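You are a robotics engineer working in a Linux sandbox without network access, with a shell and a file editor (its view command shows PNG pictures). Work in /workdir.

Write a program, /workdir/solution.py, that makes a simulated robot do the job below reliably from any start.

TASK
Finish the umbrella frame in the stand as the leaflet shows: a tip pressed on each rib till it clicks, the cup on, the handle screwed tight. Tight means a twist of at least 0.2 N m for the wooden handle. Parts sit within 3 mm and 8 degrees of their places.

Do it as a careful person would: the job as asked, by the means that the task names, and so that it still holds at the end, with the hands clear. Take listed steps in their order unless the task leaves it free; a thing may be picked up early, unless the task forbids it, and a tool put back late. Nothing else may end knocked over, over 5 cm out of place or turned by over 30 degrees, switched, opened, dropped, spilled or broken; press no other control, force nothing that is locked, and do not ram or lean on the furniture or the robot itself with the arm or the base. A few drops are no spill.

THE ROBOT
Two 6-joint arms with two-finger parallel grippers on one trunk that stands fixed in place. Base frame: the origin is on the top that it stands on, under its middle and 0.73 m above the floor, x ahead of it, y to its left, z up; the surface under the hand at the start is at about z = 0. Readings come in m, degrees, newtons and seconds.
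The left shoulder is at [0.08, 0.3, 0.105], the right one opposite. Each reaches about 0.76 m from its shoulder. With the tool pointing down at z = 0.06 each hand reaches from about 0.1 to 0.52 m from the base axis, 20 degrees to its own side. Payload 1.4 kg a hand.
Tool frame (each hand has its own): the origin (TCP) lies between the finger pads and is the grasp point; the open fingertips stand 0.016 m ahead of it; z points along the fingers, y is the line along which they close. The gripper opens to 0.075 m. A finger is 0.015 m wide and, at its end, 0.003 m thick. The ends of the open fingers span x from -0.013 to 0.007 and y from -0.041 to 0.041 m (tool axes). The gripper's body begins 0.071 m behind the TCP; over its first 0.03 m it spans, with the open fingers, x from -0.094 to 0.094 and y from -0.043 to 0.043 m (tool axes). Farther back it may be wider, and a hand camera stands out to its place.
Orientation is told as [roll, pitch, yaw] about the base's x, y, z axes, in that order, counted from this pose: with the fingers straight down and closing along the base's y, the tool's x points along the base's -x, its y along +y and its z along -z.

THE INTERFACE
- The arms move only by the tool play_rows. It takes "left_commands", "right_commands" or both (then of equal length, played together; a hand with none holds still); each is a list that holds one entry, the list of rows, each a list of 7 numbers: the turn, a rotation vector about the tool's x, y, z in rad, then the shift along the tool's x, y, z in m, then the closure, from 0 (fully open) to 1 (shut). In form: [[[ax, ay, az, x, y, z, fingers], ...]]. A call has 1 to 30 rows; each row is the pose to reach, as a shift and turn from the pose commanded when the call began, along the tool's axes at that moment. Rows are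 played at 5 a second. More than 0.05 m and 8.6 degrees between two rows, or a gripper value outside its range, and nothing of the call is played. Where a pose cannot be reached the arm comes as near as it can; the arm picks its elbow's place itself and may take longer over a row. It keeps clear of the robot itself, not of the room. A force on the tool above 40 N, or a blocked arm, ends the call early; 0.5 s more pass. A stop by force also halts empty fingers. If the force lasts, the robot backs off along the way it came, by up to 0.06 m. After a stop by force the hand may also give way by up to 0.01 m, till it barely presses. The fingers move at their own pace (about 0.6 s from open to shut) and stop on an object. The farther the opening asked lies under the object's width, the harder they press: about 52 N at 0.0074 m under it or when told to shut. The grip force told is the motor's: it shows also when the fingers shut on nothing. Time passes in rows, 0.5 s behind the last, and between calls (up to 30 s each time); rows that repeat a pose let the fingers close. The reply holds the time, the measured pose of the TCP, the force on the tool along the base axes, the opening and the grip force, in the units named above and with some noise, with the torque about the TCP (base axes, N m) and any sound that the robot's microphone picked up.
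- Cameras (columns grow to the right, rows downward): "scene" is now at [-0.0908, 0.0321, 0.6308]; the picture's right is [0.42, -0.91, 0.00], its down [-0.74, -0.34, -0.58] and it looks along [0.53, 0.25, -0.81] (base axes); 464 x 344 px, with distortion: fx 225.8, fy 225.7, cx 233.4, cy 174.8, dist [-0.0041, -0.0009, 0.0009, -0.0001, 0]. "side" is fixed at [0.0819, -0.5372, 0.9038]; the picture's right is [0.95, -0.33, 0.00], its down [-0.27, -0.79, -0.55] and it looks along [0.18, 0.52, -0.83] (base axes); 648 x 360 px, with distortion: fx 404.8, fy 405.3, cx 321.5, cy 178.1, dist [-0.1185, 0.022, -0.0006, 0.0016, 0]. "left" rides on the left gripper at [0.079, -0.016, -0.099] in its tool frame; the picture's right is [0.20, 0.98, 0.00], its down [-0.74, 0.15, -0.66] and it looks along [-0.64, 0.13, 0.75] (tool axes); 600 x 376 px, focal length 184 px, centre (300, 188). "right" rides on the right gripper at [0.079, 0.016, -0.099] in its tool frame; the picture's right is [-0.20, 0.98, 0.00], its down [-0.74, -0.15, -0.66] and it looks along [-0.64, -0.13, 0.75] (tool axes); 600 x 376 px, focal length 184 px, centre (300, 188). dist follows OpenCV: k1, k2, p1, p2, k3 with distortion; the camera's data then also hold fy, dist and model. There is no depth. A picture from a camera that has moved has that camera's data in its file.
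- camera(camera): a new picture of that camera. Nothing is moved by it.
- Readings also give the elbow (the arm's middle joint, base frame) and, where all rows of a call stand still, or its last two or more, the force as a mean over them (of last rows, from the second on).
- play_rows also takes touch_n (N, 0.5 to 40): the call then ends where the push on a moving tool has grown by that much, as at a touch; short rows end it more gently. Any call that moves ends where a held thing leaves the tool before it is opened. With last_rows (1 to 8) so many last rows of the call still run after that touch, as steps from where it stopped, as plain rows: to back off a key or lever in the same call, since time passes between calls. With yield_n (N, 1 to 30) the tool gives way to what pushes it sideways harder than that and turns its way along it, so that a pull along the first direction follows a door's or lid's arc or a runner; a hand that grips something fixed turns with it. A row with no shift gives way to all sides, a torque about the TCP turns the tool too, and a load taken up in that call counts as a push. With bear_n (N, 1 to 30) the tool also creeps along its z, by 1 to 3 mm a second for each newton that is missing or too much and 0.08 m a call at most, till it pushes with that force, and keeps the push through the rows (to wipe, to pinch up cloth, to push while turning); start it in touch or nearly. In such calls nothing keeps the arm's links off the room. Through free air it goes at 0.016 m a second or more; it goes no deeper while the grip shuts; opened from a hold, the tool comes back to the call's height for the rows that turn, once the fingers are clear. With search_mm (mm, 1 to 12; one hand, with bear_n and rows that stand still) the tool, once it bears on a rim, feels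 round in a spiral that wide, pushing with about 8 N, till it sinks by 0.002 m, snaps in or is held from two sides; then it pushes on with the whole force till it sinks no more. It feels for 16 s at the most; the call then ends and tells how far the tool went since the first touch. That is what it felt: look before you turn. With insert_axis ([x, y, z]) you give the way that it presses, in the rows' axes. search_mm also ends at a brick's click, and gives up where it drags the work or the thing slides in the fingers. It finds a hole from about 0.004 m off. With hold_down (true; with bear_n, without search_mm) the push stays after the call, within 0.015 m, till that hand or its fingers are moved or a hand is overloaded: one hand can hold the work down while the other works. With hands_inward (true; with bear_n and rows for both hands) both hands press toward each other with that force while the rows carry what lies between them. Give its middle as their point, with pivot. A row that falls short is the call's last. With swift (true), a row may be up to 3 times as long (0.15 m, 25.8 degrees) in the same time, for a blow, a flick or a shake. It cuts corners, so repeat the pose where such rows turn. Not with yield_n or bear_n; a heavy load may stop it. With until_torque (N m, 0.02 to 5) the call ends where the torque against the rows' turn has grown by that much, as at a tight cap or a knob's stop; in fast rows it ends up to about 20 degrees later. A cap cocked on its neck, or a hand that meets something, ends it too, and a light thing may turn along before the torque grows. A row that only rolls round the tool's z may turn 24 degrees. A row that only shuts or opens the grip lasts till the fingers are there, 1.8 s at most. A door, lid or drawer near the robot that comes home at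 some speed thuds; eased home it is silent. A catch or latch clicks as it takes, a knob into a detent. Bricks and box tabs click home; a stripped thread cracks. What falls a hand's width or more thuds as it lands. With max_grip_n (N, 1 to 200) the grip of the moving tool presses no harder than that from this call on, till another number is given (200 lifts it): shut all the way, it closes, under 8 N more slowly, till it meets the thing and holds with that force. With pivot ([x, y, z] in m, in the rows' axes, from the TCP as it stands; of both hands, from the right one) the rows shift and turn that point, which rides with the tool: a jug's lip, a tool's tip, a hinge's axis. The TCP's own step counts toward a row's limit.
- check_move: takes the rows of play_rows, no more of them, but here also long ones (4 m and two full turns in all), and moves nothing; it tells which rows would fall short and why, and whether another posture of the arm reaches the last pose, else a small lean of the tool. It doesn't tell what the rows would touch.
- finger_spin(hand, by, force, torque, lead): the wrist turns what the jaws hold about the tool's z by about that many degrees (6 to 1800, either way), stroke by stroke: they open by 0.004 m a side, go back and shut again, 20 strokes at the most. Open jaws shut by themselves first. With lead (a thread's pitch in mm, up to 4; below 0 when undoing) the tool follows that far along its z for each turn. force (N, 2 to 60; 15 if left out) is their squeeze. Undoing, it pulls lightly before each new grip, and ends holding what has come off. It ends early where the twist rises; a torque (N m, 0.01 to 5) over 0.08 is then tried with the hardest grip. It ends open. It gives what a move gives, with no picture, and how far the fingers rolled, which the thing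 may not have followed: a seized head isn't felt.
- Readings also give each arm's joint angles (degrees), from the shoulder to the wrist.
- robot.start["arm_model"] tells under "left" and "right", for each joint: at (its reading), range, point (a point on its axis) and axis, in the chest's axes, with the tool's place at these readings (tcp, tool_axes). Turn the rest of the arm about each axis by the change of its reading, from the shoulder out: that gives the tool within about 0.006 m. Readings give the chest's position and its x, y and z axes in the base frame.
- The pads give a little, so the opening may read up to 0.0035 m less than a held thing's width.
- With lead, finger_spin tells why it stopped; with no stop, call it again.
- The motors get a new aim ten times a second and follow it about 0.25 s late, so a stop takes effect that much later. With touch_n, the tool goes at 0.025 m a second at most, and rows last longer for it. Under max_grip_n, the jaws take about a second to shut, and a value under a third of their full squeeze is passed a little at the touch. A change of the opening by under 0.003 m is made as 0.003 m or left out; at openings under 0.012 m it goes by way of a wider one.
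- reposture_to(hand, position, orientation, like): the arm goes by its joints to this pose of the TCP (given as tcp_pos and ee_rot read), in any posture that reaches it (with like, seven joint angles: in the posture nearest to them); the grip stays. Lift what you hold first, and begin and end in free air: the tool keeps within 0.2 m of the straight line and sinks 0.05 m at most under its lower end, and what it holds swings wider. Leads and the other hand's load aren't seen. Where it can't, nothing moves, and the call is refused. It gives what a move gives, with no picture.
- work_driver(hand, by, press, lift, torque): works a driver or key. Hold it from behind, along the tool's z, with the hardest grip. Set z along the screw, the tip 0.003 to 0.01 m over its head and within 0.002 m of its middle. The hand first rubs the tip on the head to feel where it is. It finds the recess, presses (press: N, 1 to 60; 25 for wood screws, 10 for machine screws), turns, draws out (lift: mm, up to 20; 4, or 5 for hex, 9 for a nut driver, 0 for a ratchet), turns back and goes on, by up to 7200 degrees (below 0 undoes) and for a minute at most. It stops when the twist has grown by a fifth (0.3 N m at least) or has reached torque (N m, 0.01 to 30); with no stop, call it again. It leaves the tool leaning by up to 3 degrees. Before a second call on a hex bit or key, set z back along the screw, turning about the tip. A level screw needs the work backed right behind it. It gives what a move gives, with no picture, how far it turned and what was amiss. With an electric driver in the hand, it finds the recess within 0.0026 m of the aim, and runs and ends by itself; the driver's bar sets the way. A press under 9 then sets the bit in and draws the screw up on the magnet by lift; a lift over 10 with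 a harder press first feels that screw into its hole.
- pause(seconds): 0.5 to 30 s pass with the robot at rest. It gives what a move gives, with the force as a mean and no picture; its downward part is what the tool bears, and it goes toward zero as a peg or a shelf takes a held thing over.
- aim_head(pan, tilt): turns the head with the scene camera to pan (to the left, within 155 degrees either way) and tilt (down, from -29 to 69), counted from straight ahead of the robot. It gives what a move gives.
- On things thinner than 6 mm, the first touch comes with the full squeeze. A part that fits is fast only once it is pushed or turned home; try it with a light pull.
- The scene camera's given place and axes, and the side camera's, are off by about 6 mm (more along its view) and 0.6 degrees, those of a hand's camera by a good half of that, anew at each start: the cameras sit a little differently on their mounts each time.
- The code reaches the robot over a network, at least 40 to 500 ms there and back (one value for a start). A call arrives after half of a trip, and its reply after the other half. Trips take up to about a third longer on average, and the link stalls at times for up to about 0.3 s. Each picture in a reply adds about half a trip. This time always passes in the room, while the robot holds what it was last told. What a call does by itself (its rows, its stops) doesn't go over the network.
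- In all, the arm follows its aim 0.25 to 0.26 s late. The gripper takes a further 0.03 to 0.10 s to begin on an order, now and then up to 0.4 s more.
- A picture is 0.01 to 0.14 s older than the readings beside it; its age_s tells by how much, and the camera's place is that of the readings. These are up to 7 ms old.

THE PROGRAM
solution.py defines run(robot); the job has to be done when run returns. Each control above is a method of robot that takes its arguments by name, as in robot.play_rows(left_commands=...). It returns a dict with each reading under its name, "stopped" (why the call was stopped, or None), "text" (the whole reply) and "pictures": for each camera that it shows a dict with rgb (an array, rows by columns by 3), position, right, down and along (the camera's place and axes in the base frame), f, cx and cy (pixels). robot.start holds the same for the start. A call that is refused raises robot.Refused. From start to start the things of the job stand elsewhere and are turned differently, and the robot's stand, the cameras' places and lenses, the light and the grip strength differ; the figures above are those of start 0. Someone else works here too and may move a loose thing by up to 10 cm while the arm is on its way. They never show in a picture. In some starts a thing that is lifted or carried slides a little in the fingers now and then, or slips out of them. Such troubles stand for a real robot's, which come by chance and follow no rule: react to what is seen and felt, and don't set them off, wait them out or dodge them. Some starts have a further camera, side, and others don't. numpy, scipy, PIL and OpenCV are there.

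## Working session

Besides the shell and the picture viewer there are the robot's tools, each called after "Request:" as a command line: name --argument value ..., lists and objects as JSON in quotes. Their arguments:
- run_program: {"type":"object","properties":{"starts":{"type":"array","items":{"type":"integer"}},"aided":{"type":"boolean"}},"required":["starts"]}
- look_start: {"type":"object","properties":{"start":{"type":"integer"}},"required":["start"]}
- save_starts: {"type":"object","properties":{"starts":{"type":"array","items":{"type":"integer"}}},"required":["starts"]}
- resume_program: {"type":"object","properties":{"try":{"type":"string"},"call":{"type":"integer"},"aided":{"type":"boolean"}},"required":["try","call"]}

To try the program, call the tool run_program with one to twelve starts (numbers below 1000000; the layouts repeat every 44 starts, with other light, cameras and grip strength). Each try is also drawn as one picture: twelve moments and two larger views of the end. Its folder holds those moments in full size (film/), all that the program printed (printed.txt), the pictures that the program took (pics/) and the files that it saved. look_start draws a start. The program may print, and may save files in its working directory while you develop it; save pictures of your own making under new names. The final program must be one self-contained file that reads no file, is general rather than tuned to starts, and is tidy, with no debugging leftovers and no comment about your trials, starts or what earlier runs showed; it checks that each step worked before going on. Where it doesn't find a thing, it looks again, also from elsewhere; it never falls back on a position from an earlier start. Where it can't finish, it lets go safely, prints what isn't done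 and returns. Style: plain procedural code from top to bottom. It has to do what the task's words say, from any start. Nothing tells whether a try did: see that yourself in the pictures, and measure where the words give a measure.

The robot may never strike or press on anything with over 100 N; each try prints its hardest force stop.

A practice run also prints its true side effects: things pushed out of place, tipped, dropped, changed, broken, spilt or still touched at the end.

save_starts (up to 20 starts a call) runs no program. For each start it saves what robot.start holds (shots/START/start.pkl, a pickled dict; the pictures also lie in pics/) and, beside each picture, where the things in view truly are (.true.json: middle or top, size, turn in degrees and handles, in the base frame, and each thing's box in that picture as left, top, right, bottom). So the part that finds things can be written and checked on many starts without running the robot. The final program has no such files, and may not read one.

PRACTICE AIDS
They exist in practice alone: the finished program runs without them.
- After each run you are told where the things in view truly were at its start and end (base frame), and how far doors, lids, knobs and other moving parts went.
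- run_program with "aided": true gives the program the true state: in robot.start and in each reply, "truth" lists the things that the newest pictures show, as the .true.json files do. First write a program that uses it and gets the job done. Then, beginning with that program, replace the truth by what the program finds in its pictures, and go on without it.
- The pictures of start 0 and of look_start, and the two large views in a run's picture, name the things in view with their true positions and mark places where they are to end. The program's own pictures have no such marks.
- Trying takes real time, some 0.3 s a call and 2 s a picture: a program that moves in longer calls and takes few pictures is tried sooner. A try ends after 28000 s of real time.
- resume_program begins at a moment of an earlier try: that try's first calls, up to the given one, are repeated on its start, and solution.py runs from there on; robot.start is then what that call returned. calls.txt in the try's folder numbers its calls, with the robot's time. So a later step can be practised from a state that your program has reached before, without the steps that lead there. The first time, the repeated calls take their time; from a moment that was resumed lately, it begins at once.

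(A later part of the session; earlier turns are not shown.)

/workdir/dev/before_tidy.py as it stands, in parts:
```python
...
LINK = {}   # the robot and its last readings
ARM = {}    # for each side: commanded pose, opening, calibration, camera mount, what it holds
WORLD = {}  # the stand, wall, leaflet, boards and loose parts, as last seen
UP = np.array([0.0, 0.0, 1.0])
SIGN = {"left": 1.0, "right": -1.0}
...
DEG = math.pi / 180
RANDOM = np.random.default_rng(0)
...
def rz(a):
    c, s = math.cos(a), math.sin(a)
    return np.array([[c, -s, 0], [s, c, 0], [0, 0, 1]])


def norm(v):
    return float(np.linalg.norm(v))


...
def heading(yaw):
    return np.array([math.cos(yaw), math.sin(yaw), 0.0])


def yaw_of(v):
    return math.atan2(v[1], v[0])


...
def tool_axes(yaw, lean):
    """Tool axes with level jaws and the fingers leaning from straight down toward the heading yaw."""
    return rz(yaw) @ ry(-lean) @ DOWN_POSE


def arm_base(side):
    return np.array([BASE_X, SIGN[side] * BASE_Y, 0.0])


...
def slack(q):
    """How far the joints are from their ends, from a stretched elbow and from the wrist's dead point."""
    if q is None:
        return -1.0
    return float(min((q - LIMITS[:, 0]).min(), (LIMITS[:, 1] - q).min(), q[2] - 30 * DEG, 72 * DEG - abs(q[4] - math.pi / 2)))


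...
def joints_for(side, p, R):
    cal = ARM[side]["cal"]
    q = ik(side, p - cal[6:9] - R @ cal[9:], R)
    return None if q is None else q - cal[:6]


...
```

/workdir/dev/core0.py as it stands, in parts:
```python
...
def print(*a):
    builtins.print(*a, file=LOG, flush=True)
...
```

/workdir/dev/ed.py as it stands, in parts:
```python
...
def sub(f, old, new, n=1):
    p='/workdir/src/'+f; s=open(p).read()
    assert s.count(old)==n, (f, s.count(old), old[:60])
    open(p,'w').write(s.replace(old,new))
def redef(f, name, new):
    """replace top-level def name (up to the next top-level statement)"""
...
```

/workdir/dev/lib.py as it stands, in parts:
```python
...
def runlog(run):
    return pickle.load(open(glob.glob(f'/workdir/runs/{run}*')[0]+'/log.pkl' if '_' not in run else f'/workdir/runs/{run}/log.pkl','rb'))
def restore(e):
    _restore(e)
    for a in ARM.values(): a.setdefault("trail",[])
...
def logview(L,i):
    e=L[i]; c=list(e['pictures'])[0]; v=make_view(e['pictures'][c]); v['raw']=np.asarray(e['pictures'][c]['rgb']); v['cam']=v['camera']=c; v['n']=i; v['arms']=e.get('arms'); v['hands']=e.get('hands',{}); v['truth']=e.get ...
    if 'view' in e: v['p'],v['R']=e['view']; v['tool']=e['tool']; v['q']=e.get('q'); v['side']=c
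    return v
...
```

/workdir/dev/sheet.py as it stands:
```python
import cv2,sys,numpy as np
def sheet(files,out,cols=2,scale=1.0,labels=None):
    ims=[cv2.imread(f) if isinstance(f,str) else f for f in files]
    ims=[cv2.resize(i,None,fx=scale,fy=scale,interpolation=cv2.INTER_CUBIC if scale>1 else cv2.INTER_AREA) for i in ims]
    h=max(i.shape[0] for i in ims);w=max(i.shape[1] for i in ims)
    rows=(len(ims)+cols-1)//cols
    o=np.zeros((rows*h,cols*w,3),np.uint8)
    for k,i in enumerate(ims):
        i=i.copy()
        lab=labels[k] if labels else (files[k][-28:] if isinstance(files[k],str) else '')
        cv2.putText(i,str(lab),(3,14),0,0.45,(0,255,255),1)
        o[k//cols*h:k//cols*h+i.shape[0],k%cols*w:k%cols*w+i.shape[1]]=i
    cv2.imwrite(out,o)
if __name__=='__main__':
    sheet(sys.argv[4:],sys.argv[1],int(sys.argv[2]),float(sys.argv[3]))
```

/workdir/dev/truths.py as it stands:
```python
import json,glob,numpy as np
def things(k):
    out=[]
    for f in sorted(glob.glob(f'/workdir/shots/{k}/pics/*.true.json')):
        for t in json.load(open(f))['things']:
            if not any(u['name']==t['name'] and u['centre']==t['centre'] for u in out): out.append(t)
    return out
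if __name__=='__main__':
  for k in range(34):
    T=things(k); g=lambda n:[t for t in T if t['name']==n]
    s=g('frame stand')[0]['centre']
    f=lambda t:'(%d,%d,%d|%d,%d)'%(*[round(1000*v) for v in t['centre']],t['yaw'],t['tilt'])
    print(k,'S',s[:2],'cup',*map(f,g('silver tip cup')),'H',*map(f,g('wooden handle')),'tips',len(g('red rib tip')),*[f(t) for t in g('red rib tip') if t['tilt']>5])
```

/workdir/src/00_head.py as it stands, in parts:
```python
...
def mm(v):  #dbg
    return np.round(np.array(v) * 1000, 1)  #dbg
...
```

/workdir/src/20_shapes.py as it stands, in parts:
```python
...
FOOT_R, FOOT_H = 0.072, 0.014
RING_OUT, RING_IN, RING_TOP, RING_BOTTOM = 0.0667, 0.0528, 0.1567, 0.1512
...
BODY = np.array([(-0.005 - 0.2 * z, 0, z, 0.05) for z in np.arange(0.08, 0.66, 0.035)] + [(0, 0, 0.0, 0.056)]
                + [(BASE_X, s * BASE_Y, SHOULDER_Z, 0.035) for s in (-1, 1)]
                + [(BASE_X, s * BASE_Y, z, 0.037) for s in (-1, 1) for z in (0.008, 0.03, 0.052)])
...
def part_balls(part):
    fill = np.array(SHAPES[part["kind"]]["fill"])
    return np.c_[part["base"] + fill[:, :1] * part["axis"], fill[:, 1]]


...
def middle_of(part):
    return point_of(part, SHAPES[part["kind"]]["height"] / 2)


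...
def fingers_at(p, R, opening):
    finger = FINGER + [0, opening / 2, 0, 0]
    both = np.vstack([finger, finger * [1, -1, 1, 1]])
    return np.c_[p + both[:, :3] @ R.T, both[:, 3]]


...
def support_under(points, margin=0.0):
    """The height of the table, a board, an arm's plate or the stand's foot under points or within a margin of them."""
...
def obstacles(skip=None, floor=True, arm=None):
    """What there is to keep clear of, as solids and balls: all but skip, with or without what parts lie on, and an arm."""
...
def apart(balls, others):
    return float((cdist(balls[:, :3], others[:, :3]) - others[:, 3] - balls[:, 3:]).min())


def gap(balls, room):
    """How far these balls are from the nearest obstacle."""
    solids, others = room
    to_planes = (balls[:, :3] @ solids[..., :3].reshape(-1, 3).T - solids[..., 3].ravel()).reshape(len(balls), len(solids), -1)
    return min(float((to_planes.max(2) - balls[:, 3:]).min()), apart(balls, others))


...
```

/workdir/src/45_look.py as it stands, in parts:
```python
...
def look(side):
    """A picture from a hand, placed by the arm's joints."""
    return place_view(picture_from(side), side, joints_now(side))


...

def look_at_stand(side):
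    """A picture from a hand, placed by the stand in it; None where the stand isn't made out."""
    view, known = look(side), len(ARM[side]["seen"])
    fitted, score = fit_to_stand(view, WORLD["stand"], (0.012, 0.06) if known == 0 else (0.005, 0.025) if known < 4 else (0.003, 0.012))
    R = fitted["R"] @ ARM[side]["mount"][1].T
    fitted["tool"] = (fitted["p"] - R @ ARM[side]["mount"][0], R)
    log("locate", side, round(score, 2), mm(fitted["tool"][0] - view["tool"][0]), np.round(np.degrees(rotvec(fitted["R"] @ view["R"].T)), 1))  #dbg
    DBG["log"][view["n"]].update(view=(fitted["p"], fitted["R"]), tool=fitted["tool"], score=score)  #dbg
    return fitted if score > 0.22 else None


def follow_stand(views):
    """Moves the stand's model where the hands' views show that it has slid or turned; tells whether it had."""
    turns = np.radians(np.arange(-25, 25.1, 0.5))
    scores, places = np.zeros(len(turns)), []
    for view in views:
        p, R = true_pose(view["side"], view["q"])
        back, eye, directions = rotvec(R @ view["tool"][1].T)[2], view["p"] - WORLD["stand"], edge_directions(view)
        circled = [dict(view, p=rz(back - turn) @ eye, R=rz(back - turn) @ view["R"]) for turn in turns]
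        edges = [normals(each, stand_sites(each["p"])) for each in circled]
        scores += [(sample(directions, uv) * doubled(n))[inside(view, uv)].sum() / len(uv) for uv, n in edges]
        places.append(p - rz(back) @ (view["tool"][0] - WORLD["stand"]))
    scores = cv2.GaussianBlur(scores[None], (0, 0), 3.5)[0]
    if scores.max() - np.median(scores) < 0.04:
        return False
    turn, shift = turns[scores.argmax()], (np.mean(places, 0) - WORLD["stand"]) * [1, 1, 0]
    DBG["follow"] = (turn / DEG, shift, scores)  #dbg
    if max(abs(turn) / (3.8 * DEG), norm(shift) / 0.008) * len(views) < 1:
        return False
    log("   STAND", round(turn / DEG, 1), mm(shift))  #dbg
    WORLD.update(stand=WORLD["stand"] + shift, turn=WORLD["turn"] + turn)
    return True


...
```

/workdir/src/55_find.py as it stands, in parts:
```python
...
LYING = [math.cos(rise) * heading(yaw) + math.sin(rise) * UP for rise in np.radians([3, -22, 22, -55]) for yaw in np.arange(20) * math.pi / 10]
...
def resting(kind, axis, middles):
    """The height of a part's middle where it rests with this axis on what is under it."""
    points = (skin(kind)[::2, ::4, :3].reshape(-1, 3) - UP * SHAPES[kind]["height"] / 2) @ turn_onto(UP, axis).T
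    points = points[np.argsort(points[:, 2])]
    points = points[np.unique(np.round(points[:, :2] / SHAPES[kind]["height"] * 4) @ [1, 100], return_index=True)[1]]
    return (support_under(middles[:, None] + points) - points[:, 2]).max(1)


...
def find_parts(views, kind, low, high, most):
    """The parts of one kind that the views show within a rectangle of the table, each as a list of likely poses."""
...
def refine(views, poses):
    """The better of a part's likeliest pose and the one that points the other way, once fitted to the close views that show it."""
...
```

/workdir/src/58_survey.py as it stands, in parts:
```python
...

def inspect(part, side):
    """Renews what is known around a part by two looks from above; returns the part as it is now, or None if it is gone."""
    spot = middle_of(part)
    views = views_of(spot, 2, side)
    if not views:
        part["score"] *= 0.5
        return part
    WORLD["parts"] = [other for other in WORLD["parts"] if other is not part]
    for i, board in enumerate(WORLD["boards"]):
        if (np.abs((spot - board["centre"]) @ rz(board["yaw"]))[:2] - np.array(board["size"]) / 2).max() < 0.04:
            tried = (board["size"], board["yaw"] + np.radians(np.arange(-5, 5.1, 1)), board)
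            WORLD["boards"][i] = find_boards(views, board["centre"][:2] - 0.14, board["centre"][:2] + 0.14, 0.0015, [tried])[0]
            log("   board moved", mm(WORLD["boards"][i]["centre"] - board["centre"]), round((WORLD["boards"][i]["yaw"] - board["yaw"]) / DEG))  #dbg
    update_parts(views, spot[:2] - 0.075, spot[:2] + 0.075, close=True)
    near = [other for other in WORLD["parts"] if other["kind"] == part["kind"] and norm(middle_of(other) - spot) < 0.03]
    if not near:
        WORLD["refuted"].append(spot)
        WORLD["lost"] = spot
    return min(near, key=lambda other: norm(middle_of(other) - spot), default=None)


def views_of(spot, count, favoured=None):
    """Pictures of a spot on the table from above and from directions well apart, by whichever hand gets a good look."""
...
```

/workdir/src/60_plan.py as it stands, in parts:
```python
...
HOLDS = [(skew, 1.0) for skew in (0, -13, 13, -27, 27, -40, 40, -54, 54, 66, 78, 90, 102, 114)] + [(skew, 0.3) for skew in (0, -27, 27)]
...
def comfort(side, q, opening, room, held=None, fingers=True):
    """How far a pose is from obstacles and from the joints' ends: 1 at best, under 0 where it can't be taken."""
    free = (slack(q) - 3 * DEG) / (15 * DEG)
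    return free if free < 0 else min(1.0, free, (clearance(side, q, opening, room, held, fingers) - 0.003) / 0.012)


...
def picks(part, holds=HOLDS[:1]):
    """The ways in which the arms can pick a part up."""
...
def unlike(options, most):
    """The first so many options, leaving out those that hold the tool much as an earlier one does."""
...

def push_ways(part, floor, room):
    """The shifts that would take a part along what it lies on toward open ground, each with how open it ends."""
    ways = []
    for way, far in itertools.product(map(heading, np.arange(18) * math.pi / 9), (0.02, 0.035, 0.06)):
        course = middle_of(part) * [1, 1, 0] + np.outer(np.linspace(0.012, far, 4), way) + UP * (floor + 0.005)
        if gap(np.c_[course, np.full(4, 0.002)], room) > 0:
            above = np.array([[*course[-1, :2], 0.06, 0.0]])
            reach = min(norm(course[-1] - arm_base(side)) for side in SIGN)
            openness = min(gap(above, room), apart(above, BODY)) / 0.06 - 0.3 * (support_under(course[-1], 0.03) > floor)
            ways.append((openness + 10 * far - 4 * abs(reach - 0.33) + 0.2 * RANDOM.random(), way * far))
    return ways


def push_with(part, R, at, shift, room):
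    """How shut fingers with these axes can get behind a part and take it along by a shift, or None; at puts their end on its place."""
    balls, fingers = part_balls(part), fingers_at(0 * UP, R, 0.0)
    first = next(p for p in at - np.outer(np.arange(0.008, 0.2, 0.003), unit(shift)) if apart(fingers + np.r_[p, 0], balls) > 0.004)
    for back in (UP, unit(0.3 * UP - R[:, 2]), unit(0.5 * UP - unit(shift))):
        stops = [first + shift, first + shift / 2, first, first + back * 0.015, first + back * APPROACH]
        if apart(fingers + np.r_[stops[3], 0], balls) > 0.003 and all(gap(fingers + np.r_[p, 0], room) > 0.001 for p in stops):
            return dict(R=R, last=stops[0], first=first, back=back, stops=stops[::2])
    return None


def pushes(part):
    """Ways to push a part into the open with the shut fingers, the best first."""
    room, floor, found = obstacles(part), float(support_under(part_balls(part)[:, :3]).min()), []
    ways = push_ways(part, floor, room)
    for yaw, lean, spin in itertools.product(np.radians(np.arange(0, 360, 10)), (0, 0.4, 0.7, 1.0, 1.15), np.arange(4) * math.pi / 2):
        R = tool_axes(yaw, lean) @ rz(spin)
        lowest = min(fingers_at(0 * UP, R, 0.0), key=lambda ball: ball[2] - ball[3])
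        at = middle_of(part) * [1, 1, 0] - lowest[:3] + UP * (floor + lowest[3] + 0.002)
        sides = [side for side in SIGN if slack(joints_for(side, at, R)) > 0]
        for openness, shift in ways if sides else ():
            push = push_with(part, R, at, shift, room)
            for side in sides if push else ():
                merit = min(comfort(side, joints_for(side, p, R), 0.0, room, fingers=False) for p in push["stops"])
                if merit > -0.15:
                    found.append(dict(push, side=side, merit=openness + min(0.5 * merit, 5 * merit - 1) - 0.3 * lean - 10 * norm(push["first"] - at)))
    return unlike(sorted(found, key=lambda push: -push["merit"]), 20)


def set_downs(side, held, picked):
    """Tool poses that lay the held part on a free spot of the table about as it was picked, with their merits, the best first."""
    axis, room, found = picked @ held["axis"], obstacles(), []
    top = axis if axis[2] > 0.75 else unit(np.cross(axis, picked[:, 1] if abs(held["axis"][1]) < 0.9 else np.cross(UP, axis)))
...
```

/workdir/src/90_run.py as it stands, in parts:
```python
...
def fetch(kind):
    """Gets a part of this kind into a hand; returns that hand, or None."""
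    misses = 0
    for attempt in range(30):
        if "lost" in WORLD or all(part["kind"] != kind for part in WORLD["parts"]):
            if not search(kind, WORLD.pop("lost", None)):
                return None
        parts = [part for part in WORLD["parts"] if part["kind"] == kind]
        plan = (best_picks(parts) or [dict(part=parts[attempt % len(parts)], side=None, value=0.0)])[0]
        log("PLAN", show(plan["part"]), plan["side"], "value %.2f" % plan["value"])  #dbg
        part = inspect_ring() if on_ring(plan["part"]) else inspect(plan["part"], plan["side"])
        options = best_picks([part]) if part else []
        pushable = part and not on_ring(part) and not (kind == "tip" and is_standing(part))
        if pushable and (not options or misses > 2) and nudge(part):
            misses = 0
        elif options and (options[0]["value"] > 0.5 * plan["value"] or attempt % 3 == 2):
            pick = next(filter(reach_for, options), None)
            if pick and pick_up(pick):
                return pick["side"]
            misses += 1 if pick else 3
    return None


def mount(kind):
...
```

View /workdir/dev/a.png

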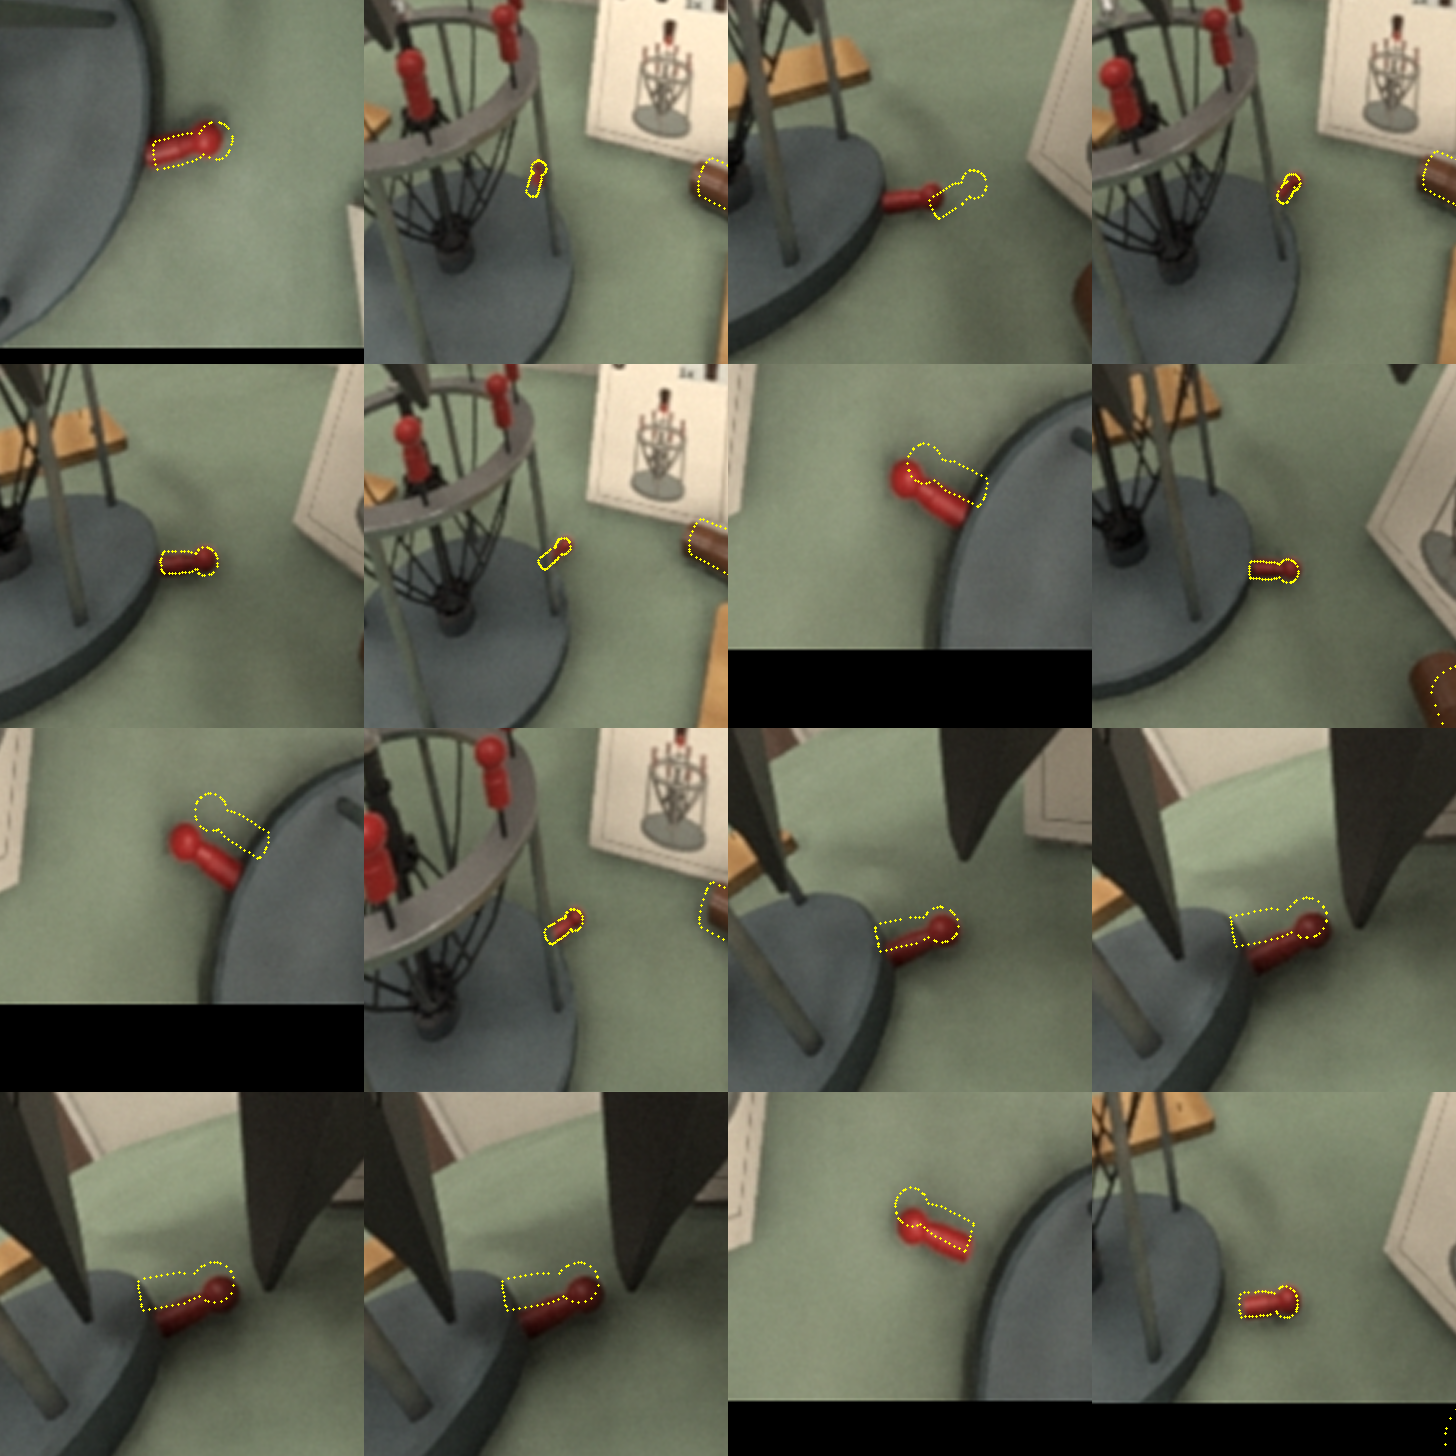

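```bash
cd /workdir; cat > dev/h1.py <<'E'
exec(open('/workdir/dev/lib.py').read())
def log(*a): pass
import time
L=runlog('058_start84'); e=L[447]; reply=next(x for x in L[447::-1] if 'left_tcp_pos' in x); del L
restore(e); LINK['reply']=reply; WORLD['failed']=[]
st=WORLD['stand']; print(mm(st),mm(WORLD['leaflet'][0]),round(WORLD['leaflet'][1]/DEG),round(WORLD['wall'],3),[(p['kind'],mm(middle_of(p))) for p in WORLD['parts']])
others=[p for p in WORLD['parts'] if p['kind']!='tip']
def tip_at(a,r=0.0857,turn=0):
    axis=LYING[0]@rz(-(a+turn)); mid=st+r*heading(a)+UP*0.0051
    part=dict(kind='tip',axis=axis,base=mid-axis*0.0135,score=0.7); WORLD['parts']=others+[part]; return part
if __name__=='__main__':
  for a in range(-70,71,10):
    part=tip_at(a*DEG,turn=20*DEG); t=time.time(); pk=picks(part,HOLDS); t1=time.time()
    pk.sort(key=lambda p:-p['merit'])
    print(a,len(pk),[(p['side'],p['skew'],round(p['merit'],2)) for p in pk[:2]],round(t1-t,1),end=' | ')
    ps=pushes(part); print([(p['side'][0],round(p['merit'],1),round((yaw_of(p['last']-p['first'])/DEG-a+180)%360-180),round(1000*norm(p['last']-p['first']))) for p in ps[:6]],round(time.time()-t1),flush=True)
E
python3 dev/h1.py
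```

```text
[391.8  20.6   0. ] [532.6 -15.    0. ] 0 0.752 [('tip', array([475.2,   5.5,   5.1])), ('cup', array([ 282.8, -222.2,    8. ])), ('handle', array([ 502.8, -140.4,   14.7]))]
-70 0 [] 0.4 | [('r', np.float64(1.5), -90, 60), ('r', np.float64(1.3), -90, 60), ('r', np.float64(1.1), -90, 60), ('r', np.float64(0.8), -70, 60), ('r', np.float64(0.3), 70, 35), ('r', np.float64(-0.0), 70, 35)] 9
-60 0 [] 0.3 | [('r', np.float64(0.9), -80, 60), ('r', np.float64(0.8), -100, 60), ('r', np.float64(0.4), 60, 35), ('r', np.float64(-0.5), 80, 20), ('r', np.float64(-0.8), -80, 60), ('r', np.float64(-1.1), 100, 35)] 8
-50 0 [] 0.3 | [('r', np.float64(1.1), -70, 60), ('r', np.float64(0.2), 90, 20), ('r', np.float64(-0.6), 70, 20), ('r', np.float64(-1.1), 70, 60), ('r', np.float64(-1.3), 90, 35)] 7
-40 0 [] 0.3 | [('r', np.float64(-0.2), 100, 20), ('r', np.float64(-0.7), 80, 20), ('r', np.float64(-1.6), 60, 20), ('r', np.float64(-2.2), -120, 20)] 7
-30 0 [] 0.2 | [('r', np.float64(-1.5), -110, 20), ('r', np.float64(-2.0), 70, 20)] 7
-20 0 [] 0.2 | [('l', np.float64(-0.2), -80, 20), ('r', np.float64(-1.3), -120, 20), ('l', np.float64(-2.3), -100, 20)] 7
-10 0 [] 0.2 | [('l', np.float64(0.3), -70, 35), ('l', np.float64(-1.4), -110, 20), ('r', np.float64(-1.7), 90, 20), ('l', np.float64(-2.3), 130, 20)] 7
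0 0 [] 0.2 | [('l', np.float64(0.1), -60, 35), ('l', np.float64(-0.9), -100, 20), ('l', np.float64(-1.5), -120, 20), ('r', np.float64(-1.9), 80, 35), ('l', np.float64(-2.0), -120, 20)] 7
10 1 [('left', 54, 0.06)] 0.3 | [('l', np.float64(0.2), -70, 35), ('l', np.float64(0.2), -70, 60), ('l', np.float64(-0.3), -130, 20), ('r', np.float64(-1.9), 90, 20), ('l', np.float64(-2.2), 110, 20), ('l', np.float64(-2.2), -110, 20)] 6
20 1 [('left', 54, 0.05)] 0.3 | [('l', np.float64(0.3), -60, 35), ('l', np.float64(-0.5), 100, 20), ('l', np.float64(-0.6), 120, 20)] 6
30 0 [] 0.3 | [('l', np.float64(1.2), 90, 60), ('l', np.float64(0.1), -70, 35), ('l', np.float64(-0.3), -70, 20), ('l', np.float64(-2.2), 90, 20)] 7
40 0 [] 0.3 | [('l', np.float64(1.3), 80, 60), ('l', np.float64(0.0), -80, 35), ('l', np.float64(-0.4), -80, 20), ('l', np.float64(-1.4), -60, 20), ('l', np.float64(-2.4), -120, 20)] 8
50 2 [('left', 13, 0.28), ('left', 13, 0.09)] 0.3 | [('l', np.float64(1.3), 90, 60), ('l', np.float64(1.3), 90, 60), ('l', np.float64(1.1), 90, 60), ('l', np.float64(-0.6), -90, 20), ('l', np.float64(-0.9), -70, 20), ('l', np.float64(-1.1), -70, 60)] 8
60 1 [('left', 13, 0.28)] 0.3 | [('l', np.float64(1.4), 80, 60), ('l', np.float64(1.4), 80, 60), ('l', np.float64(1.3), 80, 60), ('l', np.float64(1.1), 80, 60), ('l', np.float64(0.2), -60, 20), ('l', np.float64(0.2), -80, 20)] 8
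70 4 [('left', 0, 0.07), ('left', 13, 0.06)] 0.4 | [('l', np.float64(1.4), 90, 60), ('l', np.float64(1.4), 90, 60), ('l', np.float64(1.4), 90, 60), ('l', np.float64(1.4), 90, 60), ('l', np.float64(1.3), 90, 60), ('l', np.float64(0.4), -110, 20)] 9
```

```bash
cd /workdir; cat > dev/h2.py <<'E'
__name__='x'; exec(open('/workdir/dev/h1.py').read())
for r in (0.0857,0.092,0.1,0.11,0.125):
  for turn in (0,30,60,90,120,150):
    row=[]
    for a in range(-80,81,16):
        rr=r if r>0.0857 else FOOT_R+0.0135*abs(math.cos(turn*DEG))+0.005*abs(math.sin(turn*DEG))
        part=tip_at(a*DEG,rr,turn*DEG); pk=sorted(picks(part,HOLDS),key=lambda p:-p['merit'])
        row.append('%s%4d:%.2f'%(pk[0]['side'][0],pk[0]['skew'],pk[0]['merit']) if pk else '     -    ')
    print(r,'%3d'%turn,' '.join(row),flush=True)
E
cat > dev/h3.py <<'E'
__name__='x'; exec(open('/workdir/dev/h1.py').read())
rng=np.random.default_rng(0)
for a in range(-50,41,10):
    part=tip_at(a*DEG); room=obstacles(part); out=[]
    for sgn in (-1,1):
      best={}
      for n in range(5000):
        yaw,lean,spin=rng.uniform(0,2*math.pi),rng.uniform(0,1.35),rng.uniform(0,2*math.pi)
        R=tool_axes(yaw,lean)@rz(spin)
        lowest=min(fingers_at(0*UP,R,0.0),key=lambda b:b[2]-b[3]); at=middle_of(part)*[1,1,0]-lowest[:3]+UP*(lowest[3]+0.002)
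        sides=[s for s in SIGN if slack(joints_for(s,at,R))>0 and comfort(s,joints_for(s,at,R),0.0,room,fingers=False)>-0.6]
        for far in (0.02,0.035,0.06) if sides else ():
            push=push_with(part,R,at,heading(a*DEG+sgn*(math.pi/2+far*3))*far,room)
            for s in sides if push else ():
                m=min(comfort(s,joints_for(s,p,R),0.0,room,fingers=False) for p in push['stops'])
                if m>best.get(far,(-0.15,))[0]: best[far]=(round(m,2),s[0],round(yaw/DEG),round(lean/DEG),round(spin/DEG),round(1000*norm(push['first']-at)))
      print(a,sgn,best,flush=True)
E
(python3 dev/h2.py > dev/h2.out &) ; python3 dev/h3.py | sed 's/np.float64//g'; cat dev/h2.out
```

```text
[391.8  20.6   0. ] [532.6 -15.    0. ] 0 0.752 [('tip', array([475.2,   5.5,   5.1])), ('cup', array([ 282.8, -222.2,    8. ])), ('handle', array([ 502.8, -140.4,   14.7]))]
-50 -1 {0.02: (1.0, 'r', 67, 49, 59, 20), 0.035: (1.0, 'r', 67, 49, 59, 20), 0.06: (1.0, 'r', 67, 49, 59, 20)}
-50 1 {0.02: (1.0, 'r', 84, 30, 86, 20), 0.035: (1.0, 'r', 78, 50, 51, 17), 0.06: (0.84, 'r', 65, 36, 65, 20)}
-40 -1 {0.02: (0.91, 'r', 60, 48, 68, 23), 0.035: (0.91, 'r', 60, 48, 68, 23), 0.06: (0.91, 'r', 60, 48, 68, 23)}
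-40 1 {0.02: (0.98, 'r', 74, 38, 66, 17), 0.035: (0.65, 'r', 56, 46, 76, 17), 0.06: (0.59, 'r', 64, 37, 59, 20)}
-30 -1 {0.02: (0.48, 'r', 64, 57, 59, 29), 0.035: (0.12, 'r', 64, 57, 59, 29), 0.06: (0.16, 'r', 81, 39, 35, 17)}
-30 1 {0.02: (0.93, 'r', 69, 36, 70, 17), 0.035: (0.62, 'r', 84, 44, 39, 17), 0.06: (0.36, 'r', 58, 49, 57, 17)}
-20 -1 {0.02: (0.34, 'l', 263, 41, 299, 17), 0.035: (0.05, 'l', 258, 61, 282, 14)}
-20 1 {0.02: (0.57, 'r', 89, 48, 37, 17), 0.035: (0.43, 'r', 58, 55, 64, 14), 0.06: (0.11, 'r', 89, 48, 37, 17)}
-10 -1 {0.02: (0.63, 'l', 264, 42, 290, 17), 0.035: (0.05, 'l', 267, 47, 291, 17), 0.06: (-0.08, 'l', 255, 69, 315, 14)}
-10 1 {0.02: (0.22, 'r', 69, 45, 47, 17), 0.035: (0.23, 'l', 257, 59, 287, 35), 0.06: (-0.1, 'l', 262, 41, 296, 20)}
0 -1 {0.02: (1.0, 'l', 265, 52, 275, 17), 0.035: (0.67, 'l', 259, 52, 283, 17), 0.06: (0.56, 'l', 260, 47, 299, 17)}
0 1 {0.035: (0.54, 'l', 260, 54, 285, 26), 0.02: (0.61, 'l', 260, 54, 285, 26), 0.06: (0.42, 'l', 260, 54, 285, 26)}
10 -1 {0.035: (0.81, 'l', 260, 49, 284, 17), 0.06: (0.46, 'l', 260, 49, 284, 17), 0.02: (0.85, 'l', 274, 47, 286, 17)}
10 1 {0.02: (0.75, 'l', 267, 56, 287, 29), 0.06: (0.63, 'l', 262, 47, 292, 20), 0.035: (0.75, 'l', 267, 56, 287, 29)}
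20 -1 {0.02: (1.0, 'l', 263, 36, 279, 17), 0.035: (1.0, 'l', 263, 36, 279, 20), 0.06: (0.45, 'l', 264, 50, 297, 17)}
20 1 {0.02: (1.0, 'l', 265, 50, 295, 23), 0.035: (0.81, 'l', 265, 50, 295, 23), 0.06: (0.93, 'l', 269, 50, 312, 20)}
30 -1 {0.02: (1.0, 'l', 266, 34, 309, 20), 0.035: (1.0, 'l', 269, 42, 272, 17), 0.06: (0.81, 'l', 259, 44, 277, 20)}
30 1 {0.02: (1.0, 'l', 269, 45, 285, 20), 0.035: (1.0, 'l', 269, 45, 285, 20), 0.06: (1.0, 'l', 268, 43, 296, 20)}
40 -1 {0.02: (1.0, 'l', 279, 35, 306, 17), 0.035: (1.0, 'l', 279, 44, 280, 20), 0.06: (0.95, 'l', 272, 38, 281, 20)}
40 1 {0.02: (1.0, 'l', 260, 44, 321, 17), 0.035: (1.0, 'l', 260, 44, 321, 17), 0.06: (1.0, 'l', 260, 44, 321, 17)}
[391.8  20.6   0. ] [532.6 -15.    0. ] 0 0.752 [('tip', array([475.2,   5.5,   5.1])), ('cup', array([ 282.8, -222.2,    8. ])), ('handle', array([ 502.8, -140.4,   14.7]))]
0.0857   0      -          -          -          -          -          -          -          -          -          -     l  13:0.10
0.0857  30 r  13:0.18 r  13:0.13 r  13:0.12 r  13:0.10      -     l  40:0.05 l  40:0.13      -     l  13:0.28 l   0:0.37 l -13:0.08
0.0857  60 r   0:0.18 r   0:0.18 r   0:0.16      -     r  13:0.04 l  13:0.10 l  13:0.10 l   0:0.24 l -13:0.16 l   0:0.06 l   0:0.06
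0.0857  90      -          -          -          -          -          -          -          -          -          -          -    
0.0857 120      -          -          -     r   0:0.11      -     r -27:0.07      -          -          -     l   0:0.11 l   0:0.11
0.0857 150      -     r   0:0.17      -          -          -          -          -          -          -     l   0:0.09 l   0:0.09
0.092   0 r   0:0.06      -          -          -          -          -     l  66:0.08      -     l  13:0.09 l   0:0.31 l   0:0.35
0.092  30 r  13:0.19 r  13:0.13 r  13:0.12 r  13:0.10      -     l  40:0.19 l  40:0.18 l  27:0.10 l  13:0.41 l   0:0.50 l -40:0.11
```

```bash
cd /workdir; python3 - <<'E'
import sys; sys.path.insert(0,'/workdir/dev')
from ed import sub, redef
redef('60_plan.py','push_ways','''def push_ways(part, floor, room):
    """The shifts that would take a part along what it lies on toward open ground, each with its merit.
    A lying part goes best square to its axis or along it."""
    balls, ways = part_balls(part) * [1, 1, 0, 1] + [0, 0, floor + 0.005, -0.002], []
    balls[:, 2] = floor + balls[:, 3] + 0.002
    for way, far in itertools.product(map(heading, yaw_of(part["axis"]) + np.arange(24) * math.pi / 12), (0.02, 0.035, 0.06)):
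        end = middle_of(part) * [1, 1, 0] + far * way
        if min(gap(balls + np.r_[step * way, 0], room) for step in np.linspace(0.012, far, 4)) > min(gap(balls, room), 0) - 0.0015:
            above, along = np.array([[*end[:2], 0.06, 0.0]]), abs(way @ part["axis"])
            reach = min(norm(end - arm_base(side)) for side in SIGN)
            openness = min(gap(above, room), apart(above, BODY)) / 0.06 - 0.3 * (support_under(end, 0.03) > floor)
            ways.append((openness + 10 * far - 4 * abs(reach - 0.33) - 2 * along * (1 - along) + 0.2 * RANDOM.random(), way * far))
    return ways


def ease_after(part, shift):
    """How easily a part could be picked up after a shift, from 0 to 1."""
    known, pushed = WORLD["parts"], dict(part, base=part["base"] + shift)
    pushed["base"][2] += resting(part["kind"], part["axis"], middle_of(pushed)[None])[0] - middle_of(pushed)[2]
    WORLD["parts"] = [other for other in known if other is not part]
    merit = max([0.0] + [pick["merit"] for pick in picks(pushed, HOLDS[:7])])
    WORLD["parts"] = known
    return min(1.0, 4 * merit)
''')
redef('60_plan.py','pushes','''def pushes(part):
    """Ways to push a part into the open with the shut fingers, the best first."""
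    room, floor, hands, found = obstacles(part), float(support_under(part_balls(part)[:, :3]).min()), [], []
    for yaw, lean, spin in RANDOM.random((8000, 3)) * [2 * math.pi, 1.25, 2 * math.pi]:
        R = tool_axes(yaw, lean) @ rz(spin)
        lowest = min(fingers_at(0 * UP, R, 0.0), key=lambda ball: ball[2] - ball[3])
        at = middle_of(part) * [1, 1, 0] - lowest[:3] + UP * (floor + lowest[3] + 0.002)
        hands += [(side, R, at, lean) for side in SIGN if comfort(side, joints_for(side, at, R), 0.0, room, fingers=False) > -0.8]
        if len(hands) > 250:
            break
    for openness, shift in push_ways(part, floor, room):
        options = []
        for side, R, at, lean in hands:
            push = push_with(part, R, at, shift, room)
            merit = min(comfort(side, joints_for(side, p, R), 0.0, room, fingers=False) for p in push["stops"]) if push else -1
            if merit > -0.15:
                options.append(dict(push, side=side, merit=min(0.5 * merit, 5 * merit - 1) - 0.3 * lean - 10 * norm(push["first"] - at)))
        worth = options and openness + ease_after(part, 0.8 * shift)
        found += [dict(push, merit=push["merit"] + worth) for push in options]
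    return unlike(sorted(found, key=lambda push: -push["merit"]), 20)
''')
sub('60_plan.py','''    balls, ways = part_balls(part) * [1, 1, 0, 1] + [0, 0, floor + 0.005, -0.002], []
    balls[:, 2] = floor + balls[:, 3] + 0.002
''','''    balls, ways = np.array([(x, y, floor + r, r - 0.002) for x, y, _, r in part_balls(part)]), []
''')
sub('55_find.py','''    """The height of a part's middle where it rests with this axis on what is under it."""''','''    """The height of a part's middle where it rests with this axis on what is under it; one that lies level may lie right against an edge."""''')
sub('55_find.py','''    return (support_under(middles[:, None] + points) - points[:, 2]).max(1)''','''    return (support_under(middles[:, None] + points, -0.004 * (abs(axis[2]) < 0.1)) - points[:, 2]).max(1)''')
sub('45_look.py','''def look_at_stand(side):
    """A picture from a hand, placed by the stand in it; None where the stand isn't made out."""
    view, known = look(side), len(ARM[side]["seen"])
''','''def by_stand(view):
    """A hand's view, placed by the stand in it; None where the stand isn't made out."""
    side, known = view["side"], len(ARM[view["side"]]["seen"])
''')
sub('45_look.py','''def follow_stand(views):''','''def look_at_stand(side):
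    return by_stand(look(side))


def follow_stand(views):''')
sub('58_survey.py','''def inspect(part, side):''','''def check_stand():
    """Finds the stand anew, which a hand that worked next to it may have shifted."""
    views = views_of(WORLD["stand"] + UP * RING_TOP, 2)
    for _ in range(3):
        placed = list(filter(None, map(by_stand, views)))
        if not (placed and follow_stand(placed)):
            break


def inspect(part, side):''')
sub('90_run.py','''            misses += 1 if pick else 3
''','''            misses += 1 if pick else 3
        if part and norm((middle_of(part) - WORLD["stand"])[:2]) < FOOT_R + 0.035:
            check_stand()
''')
E
cat > dev/h4.py <<'E'
__name__='x'; exec(open('/workdir/dev/h1.py').read())
for a,turn in [(a,20) for a in range(-50,41,15)]+[(-10,0),(0,90),(-30,90),(10,170)]:
    rr=FOOT_R+0.0135*abs(math.cos(turn*DEG))+0.005*abs(math.sin(turn*DEG))
    part=tip_at(a*DEG,rr,turn*DEG); t1=time.time()
    ps=pushes(part); print(a,turn,len(ps),[(p['side'][0],round(float(p['merit']),1),round((yaw_of(p['last']-p['first'])/DEG-a+180)%360-180),round(1000*norm(p['last']-p['first']))) for p in ps[:5]],round(time.time()-t1),flush=True)
E
cat > dev/h5.py <<'E'
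# replay of inspections and stand checks on logged views
exec(open('/workdir/dev/lib.py').read())
for run in ('058_start84','058_start128'):
    L=runlog(run); idx=[i for i in range(436,780) if L[i]['tag'].startswith('picture') and 'view' in L[i]]
    pairs=[(a,b) for a,b in zip(idx,idx[1:]) if b-a in (3,4,5) and L[a]['hands'][logview(L,a)['cam']][2]>0.07 and L[b]['hands'][logview(L,b)['cam']][2]>0.07][:12]
    for a,b in pairs:
        restore(L[a]); LINK['reply']=next(x for x in L[a::-1] if 'left_tcp_pos' in x); vs=[logview(L,a),logview(L,b)]
        tips=[p for p in WORLD['parts'] if p['kind']=='tip']; spot=middle_of(tips[0]) if tips else np.array([.47,0,0])
        def log(*a): pass
        f=[refine(vs,p) for p in find_parts(vs,'tip',spot[:2]-.075,spot[:2]+.075,1)]
        print(run,a,[(mm(middle_of(p)),round(yaw_of(p['axis'])/DEG),round(math.acos(p['axis'][2])/DEG),round(p['score'],2)) for p in f],flush=True)
    del L
E
(python3 dev/h5.py > dev/h5.out 2>&1 &) ; python3 dev/h4.py; cat dev/h5.out; cat dev/h2.out | tail -n 22
```

```text
[391.8  20.6   0. ] [532.6 -15.    0. ] 0 0.752 [('tip', array([475.2,   5.5,   5.1])), ('cup', array([ 282.8, -222.2,    8. ])), ('handle', array([ 502.8, -140.4,   14.7]))]
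-50 20 15 [('r', 2.1, -70, 60), ('r', 2.0, -70, 60), ('r', 1.8, -70, 60), ('r', 1.7, -70, 60), ('r', 1.4, -85, 60)] 18
-35 20 9 [('r', 1.9, -70, 60), ('r', 1.8, -70, 60), ('r', 1.4, -85, 60), ('r', 0.1, -70, 60), ('r', -0.3, -85, 60)] 11
-20 20 9 [('r', 0.7, -70, 60), ('l', 0.1, -70, 35), ('r', 0.0, -70, 60), ('r', -0.6, 80, 20), ('l', -1.0, -70, 35)] 8
-5 20 7 [('l', 1.0, -70, 60), ('l', 0.6, -70, 60), ('r', -0.3, -70, 60), ('r', -0.9, 95, 20), ('r', -1.5, 95, 20)] 8
10 20 7 [('l', 1.0, -70, 35), ('l', 0.9, -70, 35), ('l', 0.6, -70, 20), ('l', 0.4, -70, 35), ('l', -1.1, -70, 35)] 9
25 20 15 [('l', 1.6, -70, 60), ('l', 1.5, 80, 60), ('l', 1.3, -70, 35), ('l', 1.2, -70, 35), ('l', 0.5, -85, 60)] 10
40 20 20 [('l', 1.9, 80, 60), ('l', 1.7, 80, 60), ('l', 1.7, -70, 60), ('l', 1.7, -70, 60), ('l', 1.4, 80, 60)] 10
-10 0 7 [('l', 0.1, -90, 35), ('l', -0.5, -75, 20), ('r', -0.6, 90, 20), ('l', -1.0, -90, 60), ('r', -1.2, 75, 60)] 7
0 90 2 [('l', -0.1, -90, 20), ('r', -2.0, -90, 60)] 6
-30 90 3 [('r', -0.6, -90, 20), ('r', -0.7, 90, 20), ('r', -2.3, -90, 35)] 6
10 170 11 [('l', 1.4, 80, 60), ('l', 0.4, 95, 60), ('l', -0.3, -100, 20), ('l', -0.3, -100, 20), ('l', -0.8, -100, 60)] 9
058_start84 441 [(array([471. ,   4.5,   5. ]), 15, 87, 0.63)]
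058_start84 463 [(array([469.9, -17.5,   8.7]), 9, 114, 0.66)]
058_start84 466 [(array([470.3, -12.9,   5.1]), -24, 87, 0.67)]
058_start84 469 [(array([470.4, -12.9,   5.1]), -23, 87, 0.62)]
058_start84 489 [(array([465.5, -17.5,   5.1]), -30, 87, 0.73)]
058_start84 507 [(array([463.1, -21.9,  12.5]), -20, 111, 0.69)]
058_start84 544 [(array([463.1, -15. ,   5. ]), -20, 87, 0.74)]
058_start84 564 [(array([465.7,  -6.1,   5. ]), -12, 87, 0.58)]
058_start84 588 [(array([460.5, -19.5,   5. ]), -23, 87, 0.7)]
058_start84 607 [(array([461.7,  -8.8,   5. ]), -13, 87, 0.58)]
058_start84 636 [(array([467.2,  18. ,   5.3]), 180, 87, 0.66)]
058_start84 641 [(array([468. ,  20.4,  18.9]), 2, 87, 0.81)]
058_start128 438 [(array([470.2,   3.4,   5. ]), 13, 87, 0.77)]
058_start128 441 [(array([470.7,   3.4,   5. ]), 13, 87, 0.54)]
058_start128 465 [(array([463.5, -18.8,   5.2]), -32, 87, 0.78)]
058_start128 485 [(array([463. , -21.5,   5.1]), -33, 87, 0.76)]
058_start128 503 [(array([463.1, -20.4,   5.2]), -33, 87, 0.77)]
058_start128 520 [(array([462.1, -20.4,   5.1]), -35, 87, 0.81)]
058_start128 542 [(array([465.4, -11.6,   5.1]), -12, 87, 0.62)]
058_start128 581 [(array([459. , -26. ,   5.2]), -38, 87, 0.56)]
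058_start128 600 [(array([463.7, -17.3,   5.2]), -26, 87, 0.74)]
058_start128 619 [(array([461.8, -18.2,   5.1]), -28, 87, 0.72)]
058_start128 649 [(array([467.3,   0.9,   5.2]), -2, 87, 0.6)]
058_start128 669 [(array([458.6, -16.7,   5.1]), -25, 87, 0.65)]
0.092  60 r   0:0.18 r   0:0.18 r   0:0.17 r  13:0.04 r   0:0.06 l  13:0.44 l  13:0.43 l   0:0.44 l -13:0.18 l  13:0.10 l   0:0.15
0.092  90 r   0:0.18 r   0:0.16 r   0:0.11 r   0:0.06 r  27:0.18 l -13:0.24 l -13:0.23 l -27:0.12 l   0:0.14 l   0:0.16 l  13:0.20
0.092 120 r   0:0.16 r   0:0.14 r   0:0.06      -     r   0:0.17 l -40:0.10 l -54:0.14 l 114:0.17 l   0:0.16 l -13:0.18 l -13:0.19
0.092 150      -     r   0:0.20      -          -     r -40:0.08 l 102:0.10 l  90:0.14 l  90:0.19 l  78:0.17 l  27:0.12 l  27:0.15
0.1   0 r   0:0.54 r   0:0.22      -     r -54:0.12 r 114:0.19 l  78:0.21 l  66:0.21 l  54:0.20 l  13:0.17 l  13:0.52 l   0:0.81
0.1  30 r -27:0.25 r  13:0.10 r  13:0.07      -     r  78:0.22 l  54:0.11 l  27:0.32 l  27:0.37 l  13:0.44 l   0:0.55 l -27:0.35
0.1  60 r  13:0.36 r   0:0.37 r   0:0.25 r  13:0.14 l  27:0.19 l  13:0.37 l   0:0.76 l   0:0.59 l -13:0.28 l -54:0.26 l   0:0.29
0.1  90 r   0:0.24 r   0:0.17 r -13:0.15 r   0:0.23 r   0:0.16 l -13:0.46 l -27:0.40 l -27:0.20 l   0:0.26 l   0:0.39 l   0:0.40
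0.1 120 r   0:0.14 r   0:0.14 r   0:0.25 r   0:0.14 r -13:0.13 l -40:0.19 l -54:0.33 l 114:0.43 l   0:0.28 l   0:0.38 l   0:0.31
0.1 150 r   0:0.28 r   0:0.26 r -13:0.17 r -27:0.18 r -40:0.13 l 102:0.15 l  90:0.50 l  90:0.54 l  78:0.32 l  27:0.13 l  27:0.38
0.11   0 r   0:0.54 r   0:0.48 r -13:0.18 l 102:0.27 l  90:0.16 l  78:0.41 l  66:0.50 l  54:0.33 l  27:0.34 l   0:0.42 l   0:0.54
0.11  30 r -27:0.26 r -54:0.22 r  13:0.12 r  90:0.14 r  90:0.23 l  54:0.22 l  40:0.35 l  13:0.59 l  13:0.63 l   0:0.68 l   0:0.55
0.11  60 r   0:0.57 r   0:0.61 r   0:0.38 r  13:0.25 l  13:0.11 l  27:0.28 l   0:0.75 l   0:0.65 l -13:0.45 l   0:0.34 l 114:0.42
0.11  90 r   0:0.55 r   0:0.46 r   0:0.38 r   0:0.34 l   0:0.56 l -13:0.49 l -27:0.44 l   0:0.34 l   0:0.38 l   0:0.55 l  90:0.81
0.11 120 r   0:0.24 r   0:0.33 r   0:0.37 r -13:0.33 l -27:0.17 l -40:0.36 l -54:0.37 l 114:0.47 l 102:0.67 l  90:0.53 l   0:0.56
0.11 150 r   0:0.52 r   0:0.41 r  90:0.27 r -27:0.18 l -54:0.05 l 114:0.35 l 102:0.51 l  78:0.62 l  66:0.50 l  40:0.25 l  27:0.29
0.125   0 r   0:0.81 r -13:0.59 r -27:0.34 r -54:0.29 l 102:0.29 l  78:0.56 l  66:0.53 l  54:0.43 l  27:0.40 l  13:0.70 l   0:0.81
0.125  30 r -13:0.46 r -40:0.33 r  27:0.23 r 102:0.25 l  66:0.29 l  54:0.34 l  40:0.37 l  27:0.44 l   0:0.82 l -13:0.70 l   0:0.65
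0.125  60 r  90:0.81 r   0:0.62 r   0:0.40 r  13:0.32 l  40:0.21 l  13:0.48 l  13:0.53 l   0:0.74 l   0:0.75 l   0:0.74 l   0:0.44
0.125  90 r  90:0.81 r  90:0.67 r   0:0.44 r -13:0.31 r   0:0.42 l -13:0.47 l   0:0.44 l   0:0.44 l  13:0.52 l   0:0.65 l  90:0.81
0.125 120 r   0:0.46 r   0:0.44 r   0:0.51 r   0:0.67 r -27:0.19 l  13:0.25 l -54:0.38 l 114:0.53 l  90:0.76 l  78:0.72 l   0:0.62
0.125 150 r  90:0.67 r  90:0.70 r  90:0.78 r -27:0.37 l -54:0.12 l 114:0.40 l 102:0.56 l  90:0.69 l  90:0.79 l  90:0.66 l  27:0.30
```

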